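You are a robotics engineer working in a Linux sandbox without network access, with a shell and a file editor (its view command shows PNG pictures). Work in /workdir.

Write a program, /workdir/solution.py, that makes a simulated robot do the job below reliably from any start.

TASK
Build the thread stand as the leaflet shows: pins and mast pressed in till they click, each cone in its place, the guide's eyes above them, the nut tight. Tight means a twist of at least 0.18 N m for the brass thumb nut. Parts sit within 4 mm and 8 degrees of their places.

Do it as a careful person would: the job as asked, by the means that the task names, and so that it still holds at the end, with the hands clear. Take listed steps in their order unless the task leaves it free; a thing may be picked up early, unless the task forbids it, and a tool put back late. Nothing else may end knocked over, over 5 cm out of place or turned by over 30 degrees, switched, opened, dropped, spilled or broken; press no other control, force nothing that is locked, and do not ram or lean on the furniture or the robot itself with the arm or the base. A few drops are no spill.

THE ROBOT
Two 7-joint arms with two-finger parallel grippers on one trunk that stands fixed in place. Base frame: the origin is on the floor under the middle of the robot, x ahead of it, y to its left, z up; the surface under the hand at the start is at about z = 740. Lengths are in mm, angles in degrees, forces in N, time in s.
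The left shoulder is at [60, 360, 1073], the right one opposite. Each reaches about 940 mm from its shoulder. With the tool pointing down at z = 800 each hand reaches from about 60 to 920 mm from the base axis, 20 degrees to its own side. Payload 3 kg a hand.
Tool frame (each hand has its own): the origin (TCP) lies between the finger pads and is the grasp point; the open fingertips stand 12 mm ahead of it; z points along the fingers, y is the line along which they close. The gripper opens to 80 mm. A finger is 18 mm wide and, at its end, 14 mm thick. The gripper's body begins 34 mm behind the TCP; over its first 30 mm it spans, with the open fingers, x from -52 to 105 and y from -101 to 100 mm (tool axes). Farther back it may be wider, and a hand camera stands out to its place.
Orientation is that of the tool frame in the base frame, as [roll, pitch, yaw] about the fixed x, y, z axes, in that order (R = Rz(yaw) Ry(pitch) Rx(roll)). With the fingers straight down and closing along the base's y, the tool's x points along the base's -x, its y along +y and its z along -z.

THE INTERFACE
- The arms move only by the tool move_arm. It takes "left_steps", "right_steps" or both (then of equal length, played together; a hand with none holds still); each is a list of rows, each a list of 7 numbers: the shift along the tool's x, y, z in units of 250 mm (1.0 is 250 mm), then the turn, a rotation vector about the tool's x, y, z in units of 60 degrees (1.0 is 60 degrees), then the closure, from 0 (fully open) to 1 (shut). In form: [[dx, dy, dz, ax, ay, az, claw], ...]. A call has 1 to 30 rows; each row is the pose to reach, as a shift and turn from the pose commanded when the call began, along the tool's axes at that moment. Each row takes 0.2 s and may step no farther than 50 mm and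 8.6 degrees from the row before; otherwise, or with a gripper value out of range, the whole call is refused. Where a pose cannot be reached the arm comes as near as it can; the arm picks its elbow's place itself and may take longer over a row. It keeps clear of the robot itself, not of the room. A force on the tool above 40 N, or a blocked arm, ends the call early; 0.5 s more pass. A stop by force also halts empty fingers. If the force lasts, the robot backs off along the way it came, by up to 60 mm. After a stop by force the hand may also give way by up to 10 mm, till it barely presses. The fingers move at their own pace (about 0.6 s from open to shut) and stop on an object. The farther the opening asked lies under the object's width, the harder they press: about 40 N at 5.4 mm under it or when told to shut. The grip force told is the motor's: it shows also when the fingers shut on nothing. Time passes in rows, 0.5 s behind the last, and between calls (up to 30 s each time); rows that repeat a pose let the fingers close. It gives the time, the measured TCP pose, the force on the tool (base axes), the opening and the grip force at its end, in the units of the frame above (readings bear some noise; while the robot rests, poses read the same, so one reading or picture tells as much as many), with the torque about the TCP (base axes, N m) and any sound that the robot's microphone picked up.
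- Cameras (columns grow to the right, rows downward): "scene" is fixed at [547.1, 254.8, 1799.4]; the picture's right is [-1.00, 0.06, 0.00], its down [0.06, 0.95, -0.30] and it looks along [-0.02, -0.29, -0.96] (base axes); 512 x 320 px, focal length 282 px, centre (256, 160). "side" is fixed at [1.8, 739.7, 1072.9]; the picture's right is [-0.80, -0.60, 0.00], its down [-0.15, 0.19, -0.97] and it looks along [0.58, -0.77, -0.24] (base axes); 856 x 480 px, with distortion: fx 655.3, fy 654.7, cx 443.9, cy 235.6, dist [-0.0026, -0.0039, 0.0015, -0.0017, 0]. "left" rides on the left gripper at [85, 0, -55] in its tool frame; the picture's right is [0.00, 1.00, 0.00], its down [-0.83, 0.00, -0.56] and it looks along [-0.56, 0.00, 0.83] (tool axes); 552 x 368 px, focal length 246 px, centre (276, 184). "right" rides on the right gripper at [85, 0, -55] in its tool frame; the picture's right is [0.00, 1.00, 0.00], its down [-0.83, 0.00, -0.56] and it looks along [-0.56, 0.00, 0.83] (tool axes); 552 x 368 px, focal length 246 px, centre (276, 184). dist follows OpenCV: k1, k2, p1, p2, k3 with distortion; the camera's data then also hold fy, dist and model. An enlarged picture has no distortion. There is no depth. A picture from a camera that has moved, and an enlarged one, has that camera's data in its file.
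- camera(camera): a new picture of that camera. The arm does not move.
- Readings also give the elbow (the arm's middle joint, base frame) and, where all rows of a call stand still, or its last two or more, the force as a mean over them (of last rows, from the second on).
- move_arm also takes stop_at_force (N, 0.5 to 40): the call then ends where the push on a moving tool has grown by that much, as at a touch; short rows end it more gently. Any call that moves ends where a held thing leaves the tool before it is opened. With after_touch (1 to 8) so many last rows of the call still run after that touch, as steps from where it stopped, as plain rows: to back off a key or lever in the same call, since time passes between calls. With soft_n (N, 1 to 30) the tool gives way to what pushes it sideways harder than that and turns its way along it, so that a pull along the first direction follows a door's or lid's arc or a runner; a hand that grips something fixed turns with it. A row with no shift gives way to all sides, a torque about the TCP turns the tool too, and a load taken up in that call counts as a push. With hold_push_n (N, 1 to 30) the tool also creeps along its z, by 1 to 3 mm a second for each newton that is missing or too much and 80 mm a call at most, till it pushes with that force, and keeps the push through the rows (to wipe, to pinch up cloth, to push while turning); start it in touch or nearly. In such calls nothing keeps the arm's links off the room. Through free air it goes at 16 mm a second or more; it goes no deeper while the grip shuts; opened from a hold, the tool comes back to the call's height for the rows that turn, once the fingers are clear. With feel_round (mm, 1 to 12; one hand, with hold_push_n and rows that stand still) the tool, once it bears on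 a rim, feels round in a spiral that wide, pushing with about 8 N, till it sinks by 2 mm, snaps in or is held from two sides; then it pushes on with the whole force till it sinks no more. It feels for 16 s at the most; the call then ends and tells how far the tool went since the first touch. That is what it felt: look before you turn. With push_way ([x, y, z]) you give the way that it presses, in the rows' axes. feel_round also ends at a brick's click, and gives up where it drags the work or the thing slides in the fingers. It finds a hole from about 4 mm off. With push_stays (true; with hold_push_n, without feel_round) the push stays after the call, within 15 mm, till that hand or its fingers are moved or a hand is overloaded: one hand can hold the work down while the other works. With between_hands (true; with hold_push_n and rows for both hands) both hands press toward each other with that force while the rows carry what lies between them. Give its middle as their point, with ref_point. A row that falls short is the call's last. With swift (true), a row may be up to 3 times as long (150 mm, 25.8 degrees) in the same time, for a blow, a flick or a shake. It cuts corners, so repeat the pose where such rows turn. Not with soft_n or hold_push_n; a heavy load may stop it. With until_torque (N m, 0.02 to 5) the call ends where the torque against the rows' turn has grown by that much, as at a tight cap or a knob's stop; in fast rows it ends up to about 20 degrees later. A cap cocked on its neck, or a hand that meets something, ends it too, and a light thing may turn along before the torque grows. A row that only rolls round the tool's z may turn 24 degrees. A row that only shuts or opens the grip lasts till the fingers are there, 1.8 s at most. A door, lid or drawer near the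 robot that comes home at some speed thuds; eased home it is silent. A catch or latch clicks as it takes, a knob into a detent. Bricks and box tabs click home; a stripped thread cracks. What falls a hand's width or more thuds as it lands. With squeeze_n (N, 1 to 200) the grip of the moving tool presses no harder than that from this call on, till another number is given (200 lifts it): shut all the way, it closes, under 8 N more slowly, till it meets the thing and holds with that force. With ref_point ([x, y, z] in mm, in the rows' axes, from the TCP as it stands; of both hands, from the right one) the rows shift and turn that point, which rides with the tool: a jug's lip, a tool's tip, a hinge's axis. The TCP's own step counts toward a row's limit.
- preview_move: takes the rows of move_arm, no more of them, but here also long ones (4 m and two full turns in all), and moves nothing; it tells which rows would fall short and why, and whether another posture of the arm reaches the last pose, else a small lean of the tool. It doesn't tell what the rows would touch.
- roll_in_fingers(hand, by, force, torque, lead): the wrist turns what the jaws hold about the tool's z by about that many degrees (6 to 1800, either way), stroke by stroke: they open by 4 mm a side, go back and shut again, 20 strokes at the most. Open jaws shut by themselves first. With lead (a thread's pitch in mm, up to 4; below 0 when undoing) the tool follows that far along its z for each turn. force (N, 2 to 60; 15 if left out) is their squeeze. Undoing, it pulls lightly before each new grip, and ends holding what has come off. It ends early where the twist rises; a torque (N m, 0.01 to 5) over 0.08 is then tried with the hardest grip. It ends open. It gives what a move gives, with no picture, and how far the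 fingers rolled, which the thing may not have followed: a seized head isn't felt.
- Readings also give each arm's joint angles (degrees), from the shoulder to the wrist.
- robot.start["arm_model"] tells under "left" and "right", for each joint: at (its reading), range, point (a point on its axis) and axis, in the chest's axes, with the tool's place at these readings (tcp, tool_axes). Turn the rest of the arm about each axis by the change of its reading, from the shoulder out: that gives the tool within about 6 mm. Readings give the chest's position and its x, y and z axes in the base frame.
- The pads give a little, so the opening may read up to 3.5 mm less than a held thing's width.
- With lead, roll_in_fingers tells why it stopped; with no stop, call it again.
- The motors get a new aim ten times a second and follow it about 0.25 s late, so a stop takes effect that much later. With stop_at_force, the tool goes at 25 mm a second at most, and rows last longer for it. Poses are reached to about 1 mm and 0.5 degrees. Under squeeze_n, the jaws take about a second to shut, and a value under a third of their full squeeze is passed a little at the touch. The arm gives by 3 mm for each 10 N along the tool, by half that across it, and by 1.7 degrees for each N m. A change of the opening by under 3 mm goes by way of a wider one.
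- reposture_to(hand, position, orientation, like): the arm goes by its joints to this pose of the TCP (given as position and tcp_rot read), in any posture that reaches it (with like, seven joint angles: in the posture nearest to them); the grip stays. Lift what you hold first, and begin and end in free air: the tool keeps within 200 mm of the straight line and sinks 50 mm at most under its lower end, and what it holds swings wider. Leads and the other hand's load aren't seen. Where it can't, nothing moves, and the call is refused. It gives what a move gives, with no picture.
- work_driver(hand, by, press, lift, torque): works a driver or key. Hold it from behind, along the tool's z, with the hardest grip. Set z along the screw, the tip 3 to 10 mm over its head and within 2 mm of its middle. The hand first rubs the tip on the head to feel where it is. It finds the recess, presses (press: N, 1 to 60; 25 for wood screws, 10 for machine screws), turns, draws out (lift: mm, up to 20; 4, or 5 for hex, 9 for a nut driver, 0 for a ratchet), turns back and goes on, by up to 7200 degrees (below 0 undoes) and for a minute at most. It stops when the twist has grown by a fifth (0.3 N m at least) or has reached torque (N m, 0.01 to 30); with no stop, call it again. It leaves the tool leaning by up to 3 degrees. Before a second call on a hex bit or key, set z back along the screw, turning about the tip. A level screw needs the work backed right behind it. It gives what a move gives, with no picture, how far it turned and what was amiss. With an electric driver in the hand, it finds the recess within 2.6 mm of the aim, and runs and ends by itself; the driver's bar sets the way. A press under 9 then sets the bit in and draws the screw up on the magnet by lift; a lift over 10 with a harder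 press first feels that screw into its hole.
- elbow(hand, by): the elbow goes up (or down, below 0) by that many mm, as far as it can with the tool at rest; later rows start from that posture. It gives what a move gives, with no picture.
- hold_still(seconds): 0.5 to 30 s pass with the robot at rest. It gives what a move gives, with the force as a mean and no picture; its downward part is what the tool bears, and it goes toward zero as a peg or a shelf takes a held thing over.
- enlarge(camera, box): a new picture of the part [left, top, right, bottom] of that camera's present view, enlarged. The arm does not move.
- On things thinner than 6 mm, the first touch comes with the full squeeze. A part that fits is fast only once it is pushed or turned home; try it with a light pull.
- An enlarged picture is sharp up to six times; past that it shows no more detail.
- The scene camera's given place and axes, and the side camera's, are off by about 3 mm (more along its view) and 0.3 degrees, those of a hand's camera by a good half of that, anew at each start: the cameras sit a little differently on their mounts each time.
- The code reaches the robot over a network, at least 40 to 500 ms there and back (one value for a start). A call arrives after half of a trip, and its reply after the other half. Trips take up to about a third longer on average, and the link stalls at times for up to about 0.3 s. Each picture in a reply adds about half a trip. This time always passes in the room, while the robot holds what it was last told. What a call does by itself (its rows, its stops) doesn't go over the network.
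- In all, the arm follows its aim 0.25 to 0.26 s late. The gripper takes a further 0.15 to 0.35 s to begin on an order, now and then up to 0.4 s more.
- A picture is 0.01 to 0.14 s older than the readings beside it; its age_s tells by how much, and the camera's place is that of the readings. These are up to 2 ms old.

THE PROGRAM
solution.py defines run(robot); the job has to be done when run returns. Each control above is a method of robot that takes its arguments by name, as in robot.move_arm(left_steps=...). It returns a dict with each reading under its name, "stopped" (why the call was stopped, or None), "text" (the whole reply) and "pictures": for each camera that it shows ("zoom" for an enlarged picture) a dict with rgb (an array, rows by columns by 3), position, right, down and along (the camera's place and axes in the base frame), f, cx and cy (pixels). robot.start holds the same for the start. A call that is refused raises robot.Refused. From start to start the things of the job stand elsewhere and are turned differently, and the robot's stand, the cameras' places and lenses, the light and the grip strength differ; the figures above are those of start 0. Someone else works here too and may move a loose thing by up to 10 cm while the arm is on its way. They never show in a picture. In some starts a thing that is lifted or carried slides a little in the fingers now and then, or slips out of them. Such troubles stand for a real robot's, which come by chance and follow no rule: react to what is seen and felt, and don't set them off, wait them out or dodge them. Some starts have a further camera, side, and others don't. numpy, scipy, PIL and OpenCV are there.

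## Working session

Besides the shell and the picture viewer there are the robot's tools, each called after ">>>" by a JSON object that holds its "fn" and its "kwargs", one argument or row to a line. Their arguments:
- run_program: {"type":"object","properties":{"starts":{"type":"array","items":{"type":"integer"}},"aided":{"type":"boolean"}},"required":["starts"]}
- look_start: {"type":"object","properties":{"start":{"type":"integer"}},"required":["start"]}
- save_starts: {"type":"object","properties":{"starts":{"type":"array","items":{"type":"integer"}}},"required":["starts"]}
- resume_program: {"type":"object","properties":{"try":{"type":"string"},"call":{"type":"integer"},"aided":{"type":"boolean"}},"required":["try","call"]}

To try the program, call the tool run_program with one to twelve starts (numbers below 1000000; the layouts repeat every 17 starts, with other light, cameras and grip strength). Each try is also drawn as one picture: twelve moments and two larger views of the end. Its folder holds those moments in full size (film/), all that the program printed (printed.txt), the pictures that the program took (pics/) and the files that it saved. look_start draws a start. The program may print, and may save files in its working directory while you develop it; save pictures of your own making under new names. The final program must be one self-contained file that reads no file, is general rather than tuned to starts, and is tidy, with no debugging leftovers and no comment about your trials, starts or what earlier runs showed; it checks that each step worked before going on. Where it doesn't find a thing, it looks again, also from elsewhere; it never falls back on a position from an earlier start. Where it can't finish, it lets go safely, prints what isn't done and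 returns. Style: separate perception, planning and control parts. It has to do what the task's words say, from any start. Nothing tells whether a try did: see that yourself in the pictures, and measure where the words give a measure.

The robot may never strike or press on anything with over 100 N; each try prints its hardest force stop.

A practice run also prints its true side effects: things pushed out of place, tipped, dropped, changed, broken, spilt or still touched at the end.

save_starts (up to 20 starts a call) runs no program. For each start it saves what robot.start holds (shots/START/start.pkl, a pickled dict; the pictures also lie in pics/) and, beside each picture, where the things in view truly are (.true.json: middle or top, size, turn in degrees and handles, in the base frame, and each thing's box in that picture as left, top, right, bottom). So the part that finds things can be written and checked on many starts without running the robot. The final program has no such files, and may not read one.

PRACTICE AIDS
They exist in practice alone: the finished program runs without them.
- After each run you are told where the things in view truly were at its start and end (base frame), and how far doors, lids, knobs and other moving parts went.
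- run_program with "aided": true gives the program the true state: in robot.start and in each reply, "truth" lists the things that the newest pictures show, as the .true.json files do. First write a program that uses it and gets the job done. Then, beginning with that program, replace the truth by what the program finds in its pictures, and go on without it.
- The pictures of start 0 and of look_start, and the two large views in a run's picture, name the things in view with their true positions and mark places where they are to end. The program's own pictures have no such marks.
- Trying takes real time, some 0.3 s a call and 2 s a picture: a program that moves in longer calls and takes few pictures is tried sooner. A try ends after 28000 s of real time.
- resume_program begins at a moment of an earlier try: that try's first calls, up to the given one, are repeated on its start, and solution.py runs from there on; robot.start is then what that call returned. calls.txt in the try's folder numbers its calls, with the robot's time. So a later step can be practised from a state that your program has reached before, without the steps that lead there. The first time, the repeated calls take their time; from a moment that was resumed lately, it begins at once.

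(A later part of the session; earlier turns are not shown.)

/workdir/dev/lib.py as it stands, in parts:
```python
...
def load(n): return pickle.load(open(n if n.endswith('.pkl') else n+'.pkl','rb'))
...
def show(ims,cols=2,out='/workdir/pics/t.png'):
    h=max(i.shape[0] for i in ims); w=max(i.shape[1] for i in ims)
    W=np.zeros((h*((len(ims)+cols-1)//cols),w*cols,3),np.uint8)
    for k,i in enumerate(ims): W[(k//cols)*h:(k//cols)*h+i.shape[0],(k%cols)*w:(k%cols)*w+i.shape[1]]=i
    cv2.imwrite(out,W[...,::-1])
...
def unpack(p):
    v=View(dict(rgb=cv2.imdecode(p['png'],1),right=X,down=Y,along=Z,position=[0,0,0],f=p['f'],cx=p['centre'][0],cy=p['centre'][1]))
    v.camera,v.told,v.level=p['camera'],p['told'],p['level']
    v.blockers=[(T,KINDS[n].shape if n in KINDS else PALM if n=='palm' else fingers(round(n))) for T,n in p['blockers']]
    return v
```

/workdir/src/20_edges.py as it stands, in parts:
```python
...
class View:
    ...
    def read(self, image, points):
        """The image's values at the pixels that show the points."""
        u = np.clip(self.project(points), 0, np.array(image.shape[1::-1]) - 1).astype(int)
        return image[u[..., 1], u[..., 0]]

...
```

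View /workdir/runs/030_start41/film.png

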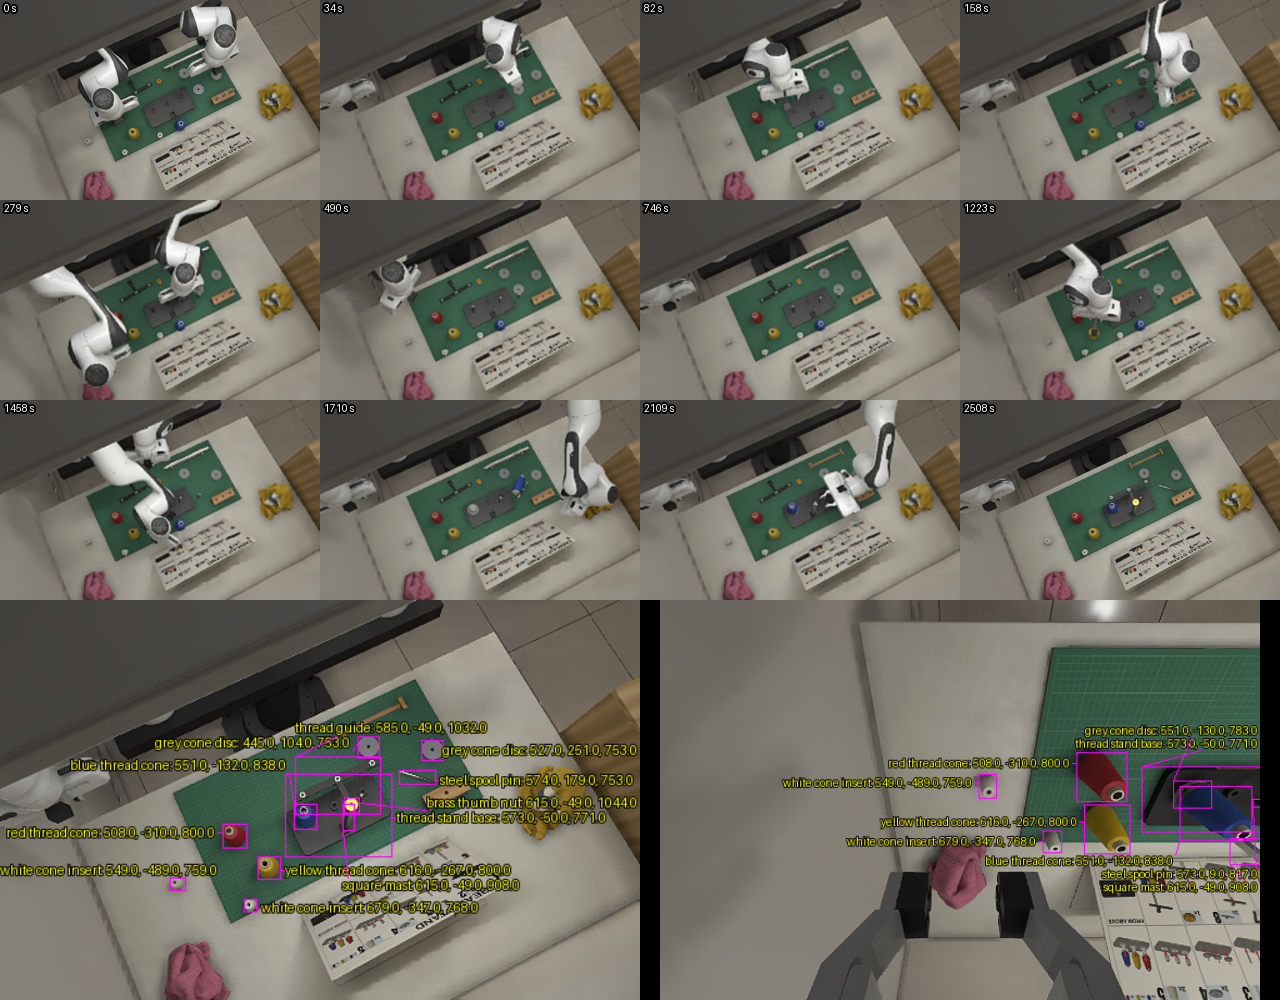

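```bash
cd /workdir; grep -a -E "PLAN|FOUND|PRINT|STOCK|snap|DROP|(part|seat) (pin|guide|disc)" runs/030_start46/log.txt | cut -c1-170 | sed -n '20,120p'
```

```text
PLAN pin [590. 341. 804.] seat left cost 0.30 pitch 0 h 82 op 22 slide 0 out [0. 0. 0.] pick y 166 place z [ 0. -0. -1.] 1s
f002 part pin r 0.53 seen 0.74 at [590.14 340.35 754.  ] d [ 0.01 -0.26 -0.  ] [ 0.  0. -0.] sd [0.5 0.8 0.7] tilt 0.1 ERR [ 0.2  0.4 -0. ] tilt 0
PRINT the pin slipped out of the fingers; trying again
STOCK 3 (0.45, array([518.72937627, 225.31909663, 749.09154694])) ['pin']
FOUND pin 0.57 [751.04 192.54 770.83] tilt 98 head -85.6 ERR [203.  -84.5 -28.2] tilt 0 48s
PLAN pin [590. 381. 804.] seat left cost 0.12 pitch 0 h 82 op 22 slide 0 out [0. 0. 0.] pick y 166 place z [ 0. -0. -1.] 1s
f004 part pin r 0.52 seen 0.74 at [589.56 380.51 753.92] d [-0.08 -0.32 -0.01] [0. 0. 0.] sd [0.5 0.8 0.7] tilt 0.1 ERR [-0.4  0.4 -0.1] tilt 0
DROP middle pin 13 14 [494.35 110.01 883.82]
PRINT (practice) let go of the pin over its seat
f005 seat pin r 0.28 seen 1.00 at [496.81 109.32 769.83] d [ 2.22 -1.72  3.48] [2.6 2.7 0. ] sd [1.4 1.2 2.6] tilt 3.7 ERR [-43.   25.   42.7] tilt 98
f006 seat pin r 0.29 seen 1.00 at [496.78 109.27 769.89] d [ 2.27 -1.79  3.53] [2.7 2.8 0. ] sd [1.4 1.2 2.7] tilt 3.7 ERR [-42.9  25.   42.8] tilt 98
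PRINT the pin is not where it was; trying again
STOCK 3 (0.45, array([496.8292257 , 108.75248183, 749.09154694])) ['pin']
FOUND pin 0.55 [534.13  82.95 783.64] tilt 90 head 147.2 ERR [-7.9  0.9  6.6] tilt 98 42s
PLAN pin [589. 421. 804.] seat left cost 0.02 pitch 0 h 82 op 22 slide 0 out [0. 0. 0.] pick y 121 place z [ 0. -0. -1.] 1s
f008 part pin r 0.45 seen 0.74 at [588.64 420.17 754.25] d [-0.51 -0.74 -0.02] [ 0. -0.  0.] sd [0.8 0.6 0.7] tilt 0.1 ERR [-0.5  0.2  0.3] tilt 0
  c110 t279 l move 5 {'stop_at_force': 16} [499.1, 27.6, 848.2] F [-2.0, 2.0, 14.3] op 7.3 g34 ey 280  heard: snap
f011 seat pin r 0.63 seen 0.86 at [498.36  29.47 766.56] d [ 0.49 -0.51  0.29] [ 0.5  0.5 -0. ] sd [1.  1.1 1.1] tilt 0.6 ERR [-0.3  1.1 -0.4] tilt 1
PRINT right pin: done
PLAN pin [534.  83. 784.] seat left cost 2.32 pitch 70 h 74 op 22 slide 0 out [0. 0. 0.] pick y 56 place z [-0.81 -0.48 -0.34] 1s
f012 part pin r 0.47 seen 1.00 at [577.87  63.11 783.52] d [ 0.45  5.17 -0.07] [0.  0.  3.9] sd [0.8 0.7 0.7] tilt 89.9 ERR [-7.4  6.1  6.6] tilt 98
PRINT the pin is not where it was; trying again
STOCK 3 (0.45, array([542.36643439,  83.61635315, 749.09154694])) ['pin']
FOUND pin 0.57 [534.98 244.21 768.97] tilt 70 head -100.0 ERR [-0.   1.2  1. ] tilt 72 21s
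PLAN pin [535. 244. 769.] seat left cost 1.66 pitch 80 h 84 op 22 slide 0 out [0. 0. 0.] pick y 173 place z [-0.24 -0.96 -0.17] 1s
f014 part pin r 0.42 seen 1.00 at [541.59 289.39 752.87] d [ 0.5  -1.59 -0.04] [ 0.6 -0.2 -0.4] sd [0.5 0.9 1. ] tilt 70.7 ERR [ 0.5 -0.4  1.4] tilt 72
  c145 t362 l move 5 {'stop_at_force': 16} [501.4, 120.4, 851.0] F [-0.8, 0.9, 17.2] op 6.6 g34 ey 355  heard: snap
f017 seat pin r 0.53 seen 0.86 at [497.21 108.26 767.  ] d [0.47 0.16 0.55] [-0.4  0.7 -0. ] sd [1.1 2.  1.3] tilt 0.7 ERR [-0.2  0.5 -0. ] tilt 1
PRINT middle pin: done
PLAN None  130s
STOCK 3 (0.45, array([751.0416032 , 192.54393099, 749.09154694])) []
PRINT there is no way to take the pin; trying again
PLAN None  291s
STOCK 3 (0.45, array([752.4841247 , 191.50827636, 749.09154694])) []
PRINT there is no way to take the pin; trying again
PLAN None  341s
STOCK 3 (0.45, array([752.84033844, 191.33139575, 749.09154694])) []
PRINT there is no way to take the pin; trying again
PLAN None  318s
STOCK 3 (0.45, array([752.88161516, 191.36012523, 749.09154694])) []
PRINT there is no way to take the pin; trying again
PLAN None  316s
STOCK 3 (0.45, array([753.14797937, 191.36348863, 749.09154694])) []
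PRINT there is no way to take the pin; trying again
PLAN None  316s
STOCK 3 (0.45, array([753.14882044, 191.18816743, 749.09154694])) []
PRINT there is no way to take the pin; trying again
PLAN None  300s
STOCK 3 (0.45, array([753.24375618, 191.20640801, 749.09154694])) []
PRINT SKIPPING: there is no way to take the pin
PLAN disc [447. 359. 752.] seat left cost 0.88 pitch 40 h 16 op 70 slide 0 out [0. 0. 0.] pick y 105 place z [-0.45 -0.46 -0.77] 2s
f025 part disc r 0.74 seen 1.00 at [446.84 359.31 749.15] d [-0.04 -0.17 -0.03] [-0.  0.  0.] sd [0.5 0.5 0.6] tilt 0.2 ERR [-0.3  0.3  0.2] tilt 0
PRINT the fingers met something at the disc; trying again
STOCK 3 (0.45, array([446.68494516, 359.25471658, 749.09154694])) ['disc']
FOUND disc 0.86 [469.3  294.1  752.91] tilt 0 head -0.1 ERR [-0.7  1.1 -0.1] tilt 0 7s
PLAN disc [469. 294. 753.] seat left cost 1.85 pitch 40 h 16 op 70 slide 0 out [0. 0. 0.] pick y 135 place z [-0.62  0.16 -0.77] 2s
f027 part disc r 0.75 seen 1.00 at [469.35 293.82 749.13] d [-0.11 -0.28  0.03] [ 0. -0. -0.] sd [0.5 0.5 0.6] tilt 0.0 ERR [-0.8  0.7  0.1] tilt 0
DROP right disc 8 15 [532.68 174.77 886.27]
PRINT (practice) let go of the disc; trying again
STOCK 3 (0.45, array([532.68197784, 174.77115232, 749.09154694])) ['disc']
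FOUND disc 0.90 [533.99 164.41 770.38] tilt 0 head -0.0 ERR [-0.   0.4 -0.6] tilt 0 7s
PLAN disc [534. 164. 770.] seat right cost 2.90 pitch 40 h 18 op 70 slide 0 out [0. 0. 0.] pick y -135 place z [ 0.62 -0.16 -0.77] 1s
f029 part disc r 0.70 seen 0.86 at [534.56 163.47 766.49] d [ 0.41 -0.94  0.01] [0. 0. 0.] sd [0.5 0.5 0.6] tilt 0.0 ERR [ 0.7 -0.6 -0.5] tilt 0
f032 seat disc r 0.62 seen 0.89 at [497.43 108.3  784.4 ] d [-1.03  0.31  5.92] [-4.4 -9.7  0. ] sd [1.  1.  1.1] tilt 10.7 ERR [-0.1 -0.4 -1.6] tilt 12
f033 seat disc r 0.61 seen 0.89 at [497.46 108.31 784.41] d [-1.    0.32  5.93] [-4.4 -9.7  0. ] sd [1.  1.  1.1] tilt 10.7 ERR [-0.1 -0.4 -1.6] tilt 12
f034 seat disc r 0.62 seen 0.89 at [497.23 107.95 784.06] d [-1.21  0.06  5.57] [-5.9 -9.4  0. ] sd [1.  1.  1.1] tilt 11.1 ERR [-0.3  0.3 -2. ] tilt 12
f035 seat disc r 0.61 seen 0.89 at [497.21 107.9  783.98] d [-1.23  0.01  5.48] [-5.9 -9.4  0. ] sd [1.  1.  1.1] tilt 11.1 ERR [-0.3  0.3 -2.1] tilt 12
f036 seat disc r 0.61 seen 0.89 at [497.36 107.91 784.08] d [-1.08 -0.02  5.59] [-5.3 -9.4  0. ] sd [1.  1.  1.1] tilt 10.8 ERR [-0.1  0.2 -2. ] tilt 12
f037 seat disc r 0.61 seen 0.89 at [497.34 107.9  784.  ] d [-1.1  -0.03  5.52] [-5.3 -9.4  0. ] sd [1.  1.  1.1] tilt 10.8 ERR [-0.2  0.2 -2. ] tilt 12
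PRINT the disc stays above its seat; trying again
STOCK 3 (0.45, array([498.72445453, 108.38492332, 749.09154694])) ['disc']
FOUND disc 0.79 [497.18 109.3  789.52] tilt 13 head -166.7 ERR [ 0.2  1.3 -0.5] tilt 11 7s
PLAN disc [674. 454. 744.] detour left cost 0.80 pitch 0 h 14 op 70 slide 0 out [0. 0. 0.] pick y 120 place z [ 0.  0. -1.] 5s
f039 part disc r 0.55 seen 1.00 at [673.79 453.71 739.95] d [-0.03  0.05 -0.07] [-0.  0.  0.] sd [0.6 0.5 0.6] tilt 0.0 ERR [-0.3  0.6 -0.1] tilt 0
PLAN disc [489. 413. 753.] seat left cost 2.05 pitch 40 h 16 op 70 slide 0 out [0. 0. 0.] pick y -165 place z [-0.46  0.45 -0.77] 3s
f041 part disc r 0.75 seen 1.00 at [488.68 413.11 749.15] d [-0.38  0.16 -0.04] [-0. -0. -0.] sd [0.5 0.5 0.6] tilt 0.2 ERR [-0.3 -0.   0.2] tilt 0
f044 seat disc r 0.69 seen 0.91 at [498.84  28.85 778.88] d [0.49 0.17 0.55] [ 0.2  0.1 -0. ] sd [0.9 1.1 1. ] tilt 0.2 ERR [-0.3  0.9 -0.1] tilt 0
PRINT right disc: done
PLAN disc [497. 109. 790.] seat left cost 2.36 pitch 46 h 16 op 70 slide 6 out [0. 0. 0.] pick y 156 place z [-0.5  -0.52 -0.7 ] 2s
f045 part disc r 0.69 seen 0.84 at [497.87 108.74 785.58] d [ 0.11 -0.16  0.  ] [-0.1  0.8 -0.1] sd [0.5 0.5 0.8] tilt 11.8 ERR [ 0.1  1.  -0.5] tilt 11
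f049 seat disc r 0.70 seen 0.89 at [497.48 108.8  778.84] d [0.31 0.19 0.4 ] [ 0.3  0.  -0. ] sd [0.9 1.1 1. ] tilt 0.4 ERR [-0.6  0.7 -0.2] tilt 0
PRINT middle disc: done
PLAN insert [ 651. -285.  759.] seat right cost 1.39 pitch 0 h 25 op 42 slide 24 out [0. 0. 0.] pick y 165 place z [ 0.  0. -1.] 6s
PRINT middle insert: done
PLAN insert [ 396. -304.  759.] seat right cost 0.95 pitch 35 h 33 op 41 slide 0 out [0. 0. 0.] pick y 105 place z [-0.56  0.14 -0.82] 6s
PRINT right insert: done
PLAN yellow cone [ 715. -231.  791.] seat right cost 0.03 pitch 0 h 82 op 57 slide 0 out [0. 0. 0.] pick y 90 place z [ 0.  0. -1.] 4s
PRINT yellow cone: done
PLAN blue cone [707.  99. 775.] seat right cost 1.98 pitch -80 h 51 op 64 slide 12 out [0. 0. 0.] pick y 98 place z [-0.02  0.98 -0.17] 7s
DROP blue cone 19 24 [542.52  41.56 950.44]
PRINT (practice) let go of the blue cone; trying again
STOCK 3 (0.45, array([542.51667189,  41.56389132, 749.09154694])) ['blue cone']
FOUND blue cone 0.65 [543.48  72.5  821.01] tilt 31 head 126.5 ERR [-0.5  0.5  0. ] tilt 31 8s
PLAN blue cone [543.  72. 821.] seat right cost 1.11 pitch 35 h 74 op 60 slide 0 out [0. 0. 0.] pick y 73 place z [-0.29  0.49 -0.82] 8s
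PRINT the blue cone is not where it was; trying again
STOCK 3 (0.45, array([543.25901907,  72.62999206, 749.09154694])) []
PLAN blue cone [543.  73. 821.] seat right cost 1.17 pitch 35 h 74 op 60 slide 0 out [0. 0. 0.] pick y 73 place z [-0.29  0.49 -0.82] 6s
PRINT blue cone: done
PLAN mast [321. 300. 768.] seat right cost 1.07 pitch 70 h 171 op 26 slide 0 out [0. 0. 0.] pick y -179 place z [-0.01  0.94 -0.34] 1s
DROP mast 2 36 [325.03 299.93 900.95]
PRINT (practice) let go of the mast; trying again
```

```bash
cd /workdir; sed -n '/^f029 part/,/^f035 seat/p' runs/030_start46/log.txt | cut -c1-175; grep -a -E "PLAN|FOUND|PRINT|STOCK|snap|DROP|(part|seat) (guide|nut|mast)" runs/030_start46/log.txt | cut -c1-170 | sed -n '/DROP mast/,$p'
```

```text
f029 part disc r 0.70 seen 0.86 at [534.56 163.47 766.49] d [ 0.41 -0.94  0.01] [0. 0. 0.] sd [0.5 0.5 0.6] tilt 0.0 ERR [ 0.7 -0.6 -0.5] tilt 0
  c232 t769 r move 3  [532.4, 166.2, 828.4] F [1.1, -0.1, -0.9] op 70.1 g0 ey -130  
  c233 t770 r move 2  [532.5, 165.4, 829.6] F [-0.5, -0.6, 0.1] op 70.1 g0 ey -131  
  c234 t773 r move 6 {'stop_at_force': 6.0} [532.0, 166.0, 787.6] F [0.7, -0.4, 0.6] op 70.1 g0 ey -120  
  c235 t774 r move 2  [532.8, 166.1, 786.1] F [-0.1, 0.1, -0.5] op 70.1 g0 ey -118  
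  c236 t775 r move 2  [532.6, 165.1, 784.3] F [-0.6, 0.4, 0.3] op 70.1 g0 ey -122  
  c237 t776 r move 1  [532.4, 165.1, 784.2] F [0.0, -1.1, 0.7] op 53.5 g34 ey -122  
  c238 t778 r move 3 {'stop_at_force': 12} [532.9, 165.0, 798.8] F [0.5, 0.1, -0.4] op 53.5 g34 ey -124  
  c239 t779 r move 3  [532.6, 163.9, 839.6] F [0.1, 0.3, -0.1] op 53.5 g34 ey -133  
  c240 t782 r move 12  [462.8, 144.0, 911.9] F [0.5, -0.1, 0.6] op 53.5 g34 ey -198  
  c242 t788 l move 25  [646.6, 233.0, 910.4] F [0.8, 0.9, 0.3] op 70.2 g0 ey 335  
f030 load disc r 0.67 seen 0.88 at [465.63 143.14 894.17] d [ 0.63 -0.43 -0.04] [ 0.1  0.3 -0.1] sd [0.5 0.5 0.6] tilt 0.2 ERR [ 0.8 -0.9 -0.8] tilt 1
f030 load pin r 0.54 seen 0.86 at [497.63 108.4  766.54] d [ 0.77 -0.26  0.09] [ 0.3  0.6 -0. ] sd [0.5 0.5 0.7] tilt 0.6 ERR [ 0.1  0.1 -0.5] tilt 1
  c244 t791 r move 5  [495.5, 107.5, 909.1] F [0.1, 0.4, -1.0] op 53.5 g34 ey -216  
  c245 t792 r move 3  [494.9, 108.1, 893.0] F [0.1, -0.2, -0.7] op 53.5 g34 ey -212  
f031 load disc r 0.66 seen 0.89 at [498.02 107.15 875.47] d [-0.22  0.07  0.2 ] [-0.2  0.1  0. ] sd [0.5 0.5 0.6] tilt 0.1 ERR [ 1.2 -0.9 -0.5] tilt 1
f031 load pin r 0.53 seen 0.65 at [497.67 108.37 766.33] d [ 0.04 -0.03 -0.2 ] [-0.  0.  0.] sd [0.6 0.6 0.6] tilt 0.6 ERR [ 0.1  0.1 -0.7] tilt 1
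  c248 t796 r move 3  [495.3, 109.0, 886.6] F [0.2, -0.1, 0.2] op 53.5 g34 ey -210  
  c249 t797 r move 6 {'stop_at_force': 5} [495.6, 108.8, 875.4] F [0.0, -0.3, -0.5] op 53.5 g34 ey -204  
  c250 t801 r move 14 {'stop_at_force': 6} [495.2, 109.6, 804.6] F [-0.6, 0.1, 0.3] op 53.5 g34 ey -182 stopped in row 14 (right hand): the force on the tool changed by as muc
  c251 t802 r move 2 {'stop_at_force': 6} [494.6, 110.1, 804.0] F [-0.8, -0.2, 0.6] op 53.5 g34 ey -182 stopped in row 2 (right hand): the force on the tool changed by as much
  c252 t804 r move 1  [495.1, 109.1, 803.9] F [0.6, 0.8, 0.4] op 67.2 g0 ey -180  
  c253 t808 r move 10 {'stop_at_force': 12} [494.8, 107.7, 902.8] F [-0.2, -0.5, -0.2] op 67.2 g0 ey -216  
f032 seat disc r 0.62 seen 0.89 at [497.43 108.3  784.4 ] d [-1.03  0.31  5.92] [-4.4 -9.7  0. ] sd [1.  1.  1.1] tilt 10.7 ERR [-0.1 -0.4 -1.6] tilt 12
f033 seat disc r 0.61 seen 0.89 at [497.46 108.31 784.41] d [-1.    0.32  5.93] [-4.4 -9.7  0. ] sd [1.  1.  1.1] tilt 10.7 ERR [-0.1 -0.4 -1.6] tilt 12
  c258 t812 r move 4  [494.0, 109.4, 858.3] F [0.2, 0.6, -0.1] op 67.2 g0 ey -200  
  c259 t815 r move 12 {'stop_at_force': 6.0} [494.8, 109.3, 802.6] F [0.4, -0.7, 0.1] op 67.2 g0 ey -182  
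  c260 t816 r move 1  [494.7, 109.5, 802.4] F [-0.9, -0.6, -0.6] op 53.4 g34 ey -182  
  c261 t819 r move 24 {'stop_at_force': 5} [495.3, 109.6, 814.0] F [-0.8, -0.1, 0.9] op 53.4 g34 ey -185 stopped in row 8 (right hand): the force on the tool changed by as muc
  c262 t820 r move 24 {'stop_at_force': 5} [495.3, 109.8, 819.4] F [-2.0, 0.1, 1.9] op 53.4 g33 ey -185 stopped in row 5 (right hand): the force on the tool changed by as much
  c263 t822 r move 5 {'stop_at_force': 6} [494.5, 108.9, 801.9] F [0.0, -0.4, 0.6] op 53.4 g33 ey -180 stopped in row 5 (right hand): the force on the tool changed by as much 
  c264 t823 r move 1  [494.5, 108.9, 801.8] F [-0.4, -0.3, 0.4] op 67.4 g0 ey -180  
  c265 t828 r move 11 {'stop_at_force': 12} [494.8, 108.6, 901.5] F [0.4, -0.8, -0.5] op 67.4 g0 ey -214  
f034 seat disc r 0.62 seen 0.89 at [497.23 107.95 784.06] d [-1.21  0.06  5.57] [-5.9 -9.4  0. ] sd [1.  1.  1.1] tilt 11.1 ERR [-0.3  0.3 -2. ] tilt 12
f035 seat disc r 0.61 seen 0.89 at [497.21 107.9  783.98] d [-1.23  0.01  5.48] [-5.9 -9.4  0. ] sd [1.  1.  1.1] tilt 11.1 ERR [-0.3  0.3 -2.1] tilt 12
DROP mast 2 36 [325.03 299.93 900.95]
PRINT (practice) let go of the mast; trying again
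STOCK 3 (0.45, array([325.02567836, 299.92546281, 749.09154694])) ['mast']
FOUND mast 0.77 [323.16 300.08 768.55] tilt 90 head 2.3 ERR [ 0.2  0.1 -0.5] tilt 90 16s
PLAN mast [323. 300. 769.] seat right cost 1.07 pitch 70 h 171 op 26 slide 0 out [0. 0. 0.] pick y -179 place z [-0.01  0.94 -0.34] 1s
f073 part mast r 0.55 seen 0.39 at [321.17 441.3  768.55] d [ 0.31 -0.02 -0.04] [ 0.   0.  -0.2] sd [0.5 3.3 0.7] tilt 90.0 ERR [ 0.5  0.1 -0.5] tilt 90
  c586 t1452 r move 8 {'stop_at_force': 12} [561.2, 105.0, 937.6] F [1.1, -0.6, 3.7] op 11.7 g34 ey -273  heard: snap
f076 seat mast r 0.47 seen 0.47 at [561.17 109.3  766.63] d [ 0.8   0.05 -0.13] [-0.1  0.2  0.1] sd [1.1 1.6 1.3] tilt 0.1 ERR [ 0.3 -0.8 -0.1] tilt 0
PRINT mast: done
PLAN guide [318.  34. 754.] seat right cost 0.48 pitch 0.0 h 14 op 28 slide 0 out [0. 0. 0.] pick y 153 place z [ 0.  0. -1.] 1s
f077 part guide r 0.71 seen 1.00 at [304.7    6.32 748.98] d [ 0.56 -0.95 -0.17] [-0.   0.  -0.2] sd [0.6 0.6 0.6] tilt 0.1 ERR [ 0.6 -0.5  0. ] tilt 0
DROP guide 15 18 [ 454.31   92.67 1043.15]
PRINT (practice) let go of the guide; trying again
STOCK 3 (0.45, array([454.30717814,  92.67417763, 749.09154694])) ['guide']
FOUND guide 0.75 [367.43 138.59 754.06] tilt 0 head 62.1 ERR [-0.6  0.6  0.1] tilt 180 21s
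PLAN guide [367. 139. 754.] seat right cost 0.69 pitch 0.0 h 14 op 28 slide 0 out [0. 0. 0.] pick y 62 place z [ 0.  0. -1.] 1s
f079 part guide r 0.70 seen 1.00 at [340.95 151.49 749.  ] d [ 0.5  -1.33 -0.14] [0.  0.  0.1] sd [0.6 0.6 0.6] tilt 0.1 ERR [-0.1 -0.7 -0. ] tilt 180
f082 seat guide r 0.69 seen 0.98 at [ 561.62  109.43 1027.67] d [ 0.04 -0.03 -3.05] [ 0.  -7.4  0.2] sd [0.9 1.1 1. ] tilt 7.5 ERR [-0.3 -0.2 -0.4] tilt 172
PRINT guide: done
PLAN nut [ 513. -134.  754.] seat right cost 0.46 pitch 0 h 16 op 42 slide 0 out [0. 0. 0.] pick y 105 place z [ 0.  0. -1.] 1s
f083 part nut r 0.56 seen 1.00 at [ 512.55 -134.74  748.57] d [-0.21 -0.92  0.08] [ 0. -0. -0.] sd [0.6 0.5 0.7] tilt 0.1 ERR [-0.5 -0.7 -0.4] tilt 0
DROP nut 8 14 [ 520.78  -97.24 1081.97]
PRINT (practice) let go of the nut; trying again
STOCK 3 (0.45, array([520.77944221, -97.23548568, 749.09154694])) ['nut']
FOUND nut 0.77 [522.56 -87.83 755.85] tilt 0 head 0.0 ERR [-0.4  0.2 -0.1] tilt 0 6s
PLAN nut [523. -88. 756.] seat right cost 0.47 pitch 0 h 16 op 42 slide 0 out [0. 0. 0.] pick y 150 place z [ 0.  0. -1.] 1s
f085 part nut r 0.58 seen 1.00 at [522.84 -88.52 749.15] d [ 0.28 -0.69  0.06] [ 0. -0. -0.] sd [0.5 0.6 0.7] tilt 0.0 ERR [-0.2 -0.5  0.2] tilt 0
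f088 seat nut r 0.67 seen 1.00 at [ 561.22  109.34 1036.75] d [-0.61 -0.05 -0.01] [ 0.6 -0.1  0. ] sd [0.9 1.1 1. ] tilt 0.8 ERR [ 0.2 -0.8 -0.3] tilt 0
PRINT nut: done
PRINT Not done: left pin, left disc, left insert, red cone
```

```bash
cd /workdir; export OMP_NUM_THREADS=1; python3 - <<'E'
exec(open('/workdir/dev/lib.py').read())
ims=[]
for n in ('f077','f079'):
    d=load(f'/workdir/runs/030_start46/fits/{n}'); v=unpack(d['views'][0])
    ims.append(cv2.resize((255*(v.rgb/255.)**.7).astype(np.uint8),None,fx=1.4,fy=1.4,interpolation=cv2.INTER_CUBIC))
show(ims,2)
E
```

```text
(no output)
```

View /workdir/pics/t.png

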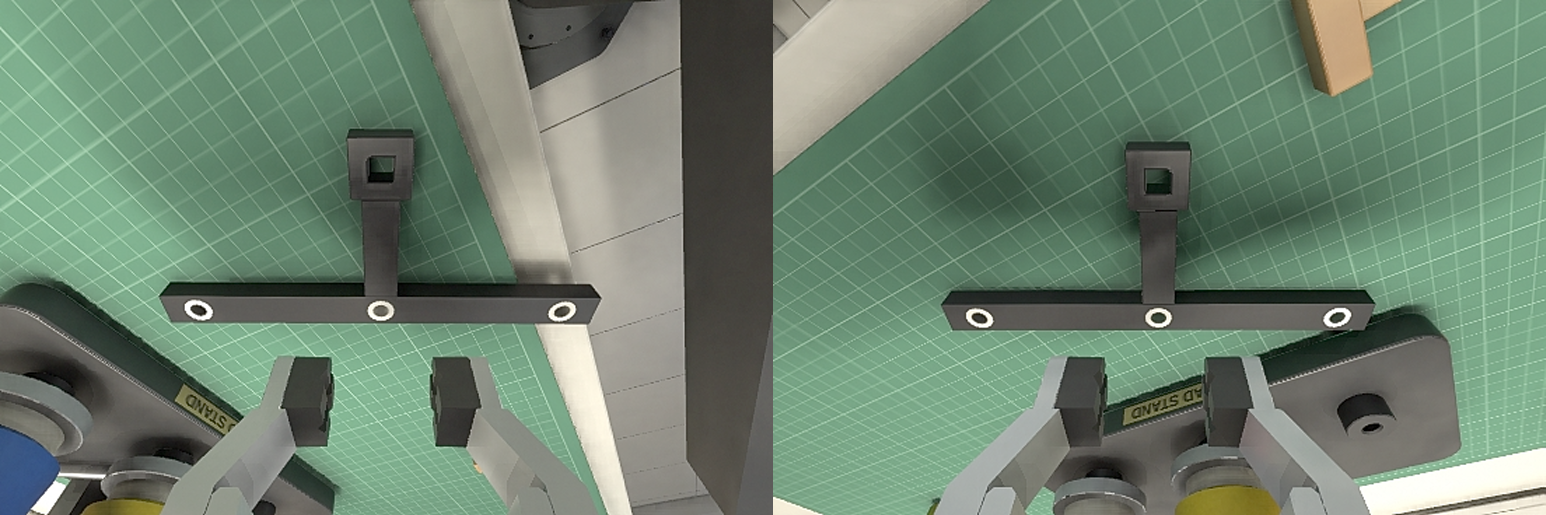

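```bash
cd /workdir; grep -a -n -E "force on the tool (rose|was|is|went)|overload|40 N|leant|blocked" runs/030_start4*/log.txt | cut -c1-330 | head; grep -a -E "PLAN|FOUND|PRINT|STOCK|DROP|(part|seat) (pin|insert)" runs/030_start42/log.txt | cut -c1-170 | sed -n '20,75p'
```

```text
runs/030_start42/log.txt:700:  c650 t1343 r move 5 {'stop_at_force': 16} [619.6, 101.9, 937.9] F [-0.9, -1.9, -0.8] op 11.4 g42 ey -284 stopped in row 4 (right hand): the force on the tool passed its limit at 40 N (the readings are from after the stop); the commanded pose is now the measured one heard: snap
PLAN pin [605. 285. 804.] seat left cost 0.13 pitch 0 h 82 op 22 slide 0 out [0. 0. 0.] pick y 163 place z [-0. -0. -1.] 1s
f002 part pin r 0.51 seen 0.74 at [604.78 285.41 753.68] d [ 0.21 -0.07 -0.  ] [0. 0. 0.] sd [0.5 0.8 0.7] tilt 0.3 ERR [-0.2  0.2 -0.3] tilt 0
f005 seat pin r 0.61 seen 0.84 at [536.26 169.9  766.56] d [ 0.24  0.12 -0.81] [-0.3 -1.1  0. ] sd [1.  1.1 1.1] tilt 0.8 ERR [-0.4  0.3 -0.4] tilt 1
PRINT left pin: done
PLAN pin [606. 325. 804.] seat left cost 0.15 pitch 0 h 82 op 22 slide 0 out [0. 0. 0.] pick y 163 place z [-0.01 -0.   -1.  ] 1s
f006 part pin r 0.52 seen 0.74 at [606.52 325.44 753.86] d [ 0.6  -0.08 -0.  ] [0. 0. 0.] sd [0.5 0.8 0.7] tilt 0.3 ERR [-0.4  0.2 -0.1] tilt 0
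DROP middle pin 14 16 [558.   111.5  882.26]
PRINT (practice) let go of the pin over its seat
f007 seat pin r 0.24 seen 0.86 at [554.19  92.44 767.82] d [ 0.31 -0.16  0.42] [ 0.2  0.6 -0. ] sd [1.7 1.3 2.9] tilt 1.0 ERR [  0.   -8.7 -11.2] tilt 0
f008 seat pin r 0.44 seen 0.88 at [555.34  92.15 769.72] d [ 0.8  -0.27  2.32] [ 0.  -0.1 -0. ] sd [1.1 1.3 1.2] tilt 0.2 ERR [ 0.5 -8.8 -9.3] tilt 0
PRINT the pin slipped out of the fingers; trying again
STOCK 3 (0.45, array([554.6769783 ,  92.70361499, 749.03198988])) ['pin']
FOUND pin 0.48 [490.67  86.17 766.66] tilt 102 head -138.3 ERR [-2.3  1.2  1.7] tilt 105 19s
PLAN pin [607. 365. 804.] seat left cost 0.02 pitch 0 h 82 op 22 slide 0 out [0. 0. 0.] pick y 118 place z [-0.01 -0.   -1.  ] 1s
f010 part pin r 0.52 seen 0.74 at [607.05 365.14 754.24] d [-0.28 -0.27 -0.02] [-0. -0. -0.] sd [0.8 0.6 0.7] tilt 0.1 ERR [-1.   0.   0.2] tilt 0
DROP right pin 2 10 [603.16 324.39 882.84]
PRINT (practice) let go of the pin; trying again
STOCK 3 (0.45, array([603.15887314, 324.38624968, 749.03198988])) ['pin']
FOUND pin 0.63 [539.94 277.04 752.59] tilt 90 head -97.5 ERR [-3.1  0.  -0.4] tilt 90 21s
PLAN pin [491.  86. 767.] seat right cost 1.91 pitch 90 h 70 op 22 slide 0 out [0. 0. 0.] pick y 133 place z [ 1.   -0.02 -0.01] 1s
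f012 part pin r 0.72 seen 0.96 at [528.25 115.5  777.22] d [ 0.99 -3.04 -0.14] [ 0.5 -0.  -1.5] sd [0.9 0.8 1. ] tilt 102.3 ERR [-1.3 -1.9  1.5] tilt 105
PRINT the fingers did not get hold of the pin; trying again
STOCK 3 (0.45, array([491.66740682,  83.13434097, 749.03198988])) []
PLAN pin [495.  81. 766.] seat right cost 2.52 pitch -80 h 84 op 22 slide 0 out [0. 0. 0.] pick y -48 place z [-0.24  0.96 -0.17] 1s
f014 part pin r 0.51 seen 1.00 at [533.85 111.64 780.11] d [ 3.11 -1.56 -0.2 ] [ 1.1 -1.1 -0.4] sd [0.6 0.6 1. ] tilt 106.1 ERR [0.2 0.4 1.2] tilt 106
f017 seat pin r 0.43 seen 0.86 at [574.44  14.65 767.01] d [-0.28  0.15 -0.  ] [-0.3 -0.4  0. ] sd [1.4 1.8 1.3] tilt 0.3 ERR [-0.7 -0.1  0. ] tilt 0
f018 seat pin r 0.53 seen 0.85 at [574.66  14.88 766.9 ] d [-0.2   0.13 -0.11] [ 0.  -0.5 -0. ] sd [1.  1.1 1. ] tilt 0.3 ERR [-0.6 -0.1 -0.1] tilt 0
PRINT right pin: done
PLAN pin [541. 278. 753.] detour left cost 2.11 pitch -90 h 70 op 22 slide 0 out [0. 0. 0.] pick y -11 place z [-0.  0. -1.] 1s
f019 part pin r 0.58 seen 1.00 at [552.21 326.14 752.59] d [ 1.89 -0.53 -0.08] [ 0.  -0.   0.6] sd [0.5 0.7 0.7] tilt 90.0 ERR [-0.2  0.  -0.4] tilt 90
PLAN pin [481. 314. 752.] seat left cost 1.64 pitch 90 h 82 op 22 slide 0 out [0. 0. 0.] pick y 135 place z [ 0.97  0.25 -0.  ] 0s
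f021 part pin r 0.54 seen 1.00 at [517.99 349.93 752.36] d [ 1.36  1.08 -0.09] [-0.   0.  -0.5] sd [0.6 0.6 0.7] tilt 89.9 ERR [-0.7 -0.  -0.6] tilt 90
f024 seat pin r 0.51 seen 0.85 at [555.2   92.24 766.63] d [-0.05 -0.24 -0.11] [-0.4 -0.  -0. ] sd [1.9 1.1 1.7] tilt 0.3 ERR [-0.7  0.5 -0.4] tilt 1
PRINT middle pin: done
PLAN disc [731. 322. 744.] seat left cost 1.19 pitch 40 h 16 op 70 slide 0 out [0. 0. 0.] pick y 165 place z [-0.56 -0.31 -0.77] 2s
DROP left disc 6 11 [663.79 254.73 881.39]
PRINT (practice) let go of the disc; trying again
STOCK 3 (0.45, array([663.78640095, 254.72711313, 749.03198988])) ['disc']
FOUND disc 0.64 [656.37 244.34 751.66] tilt 16 head -0.0 ERR [-0.6  0.3 -0.3] tilt 18 6s
PLAN disc [373. 409. 753.] seat left cost 1.33 pitch 46 h 16 op 70 slide 0 out [0. 0. 0.] pick y 120 place z [ 0.7   0.18 -0.7 ] 1s
PRINT middle disc: done
PLAN disc [488. 459. 744.] seat left cost 0.96 pitch 40 h 16 op 70 slide 0 out [0. 0. 0.] pick y -165 place z [ 0.33  0.55 -0.77] 2s
PRINT right disc: done
PLAN disc [656. 244. 752.] seat left cost 2.70 pitch 40 h 18 op 70 slide 0 out [0. 0. 0.] pick y -91 place z [-0.33 -0.55 -0.77] 1s
PRINT left disc: done
PLAN insert [ 675. -116.  759.] seat right cost 0.87 pitch 0 h 34 op 41 slide 18 out [0. 0. 0.] pick y 105 place z [-0.  0. -1.] 8s
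f040 part insert r 0.53 seen 1.00 at [ 675.94 -115.95  739.96] d [ 0.75 -0.41 -0.08] [-0. -0.  0.] sd [0.6 0.5 0.7] tilt 0.2 ERR [-0.   0.1 -0. ] tilt 0
f043 seat insert r 0.54 seen 0.89 at [535.89 170.25 787.25] d [-0.57  0.41  0.38] [-0.7  0.2  0. ] sd [0.9 1.1 1.1] tilt 0.7 ERR [ 0.  -0.5  0.3] tilt 0
PRINT left insert: done
PLAN insert [ 425. -265.  768.] seat right cost 1.42 pitch 20 h 30 op 42 slide 18 out [0. 0. 0.] pick y 90 place z [ 0.24 -0.24 -0.94] 12s
f044 part insert r 0.61 seen 1.00 at [ 425.06 -265.35  749.12] d [-0.08 -0.05  0.08] [ 0.  0. -0.] sd [0.6 0.5 0.7] tilt 0.1 ERR [ 0.1 -0.4  0.1] tilt 0
DROP middle insert 8 25 [ 459.22 -170.57  885.12]
PRINT (practice) let go of the insert; trying again
STOCK 3 (0.45, array([ 459.22436517, -170.56696916,  749.03198988])) ['insert']
FOUND insert 0.70 [527.63 -85.51 762.05] tilt 95 head 43.8 ERR [-0.4  0.5  0. ] tilt 95 10s
PLAN insert [ 445. -371.  759.] seat right cost 1.30 pitch 35 h 28 op 42 slide 0 out [0. 0. 0.] pick y -120 place z [-0.49  0.3  -0.82] 9s
```

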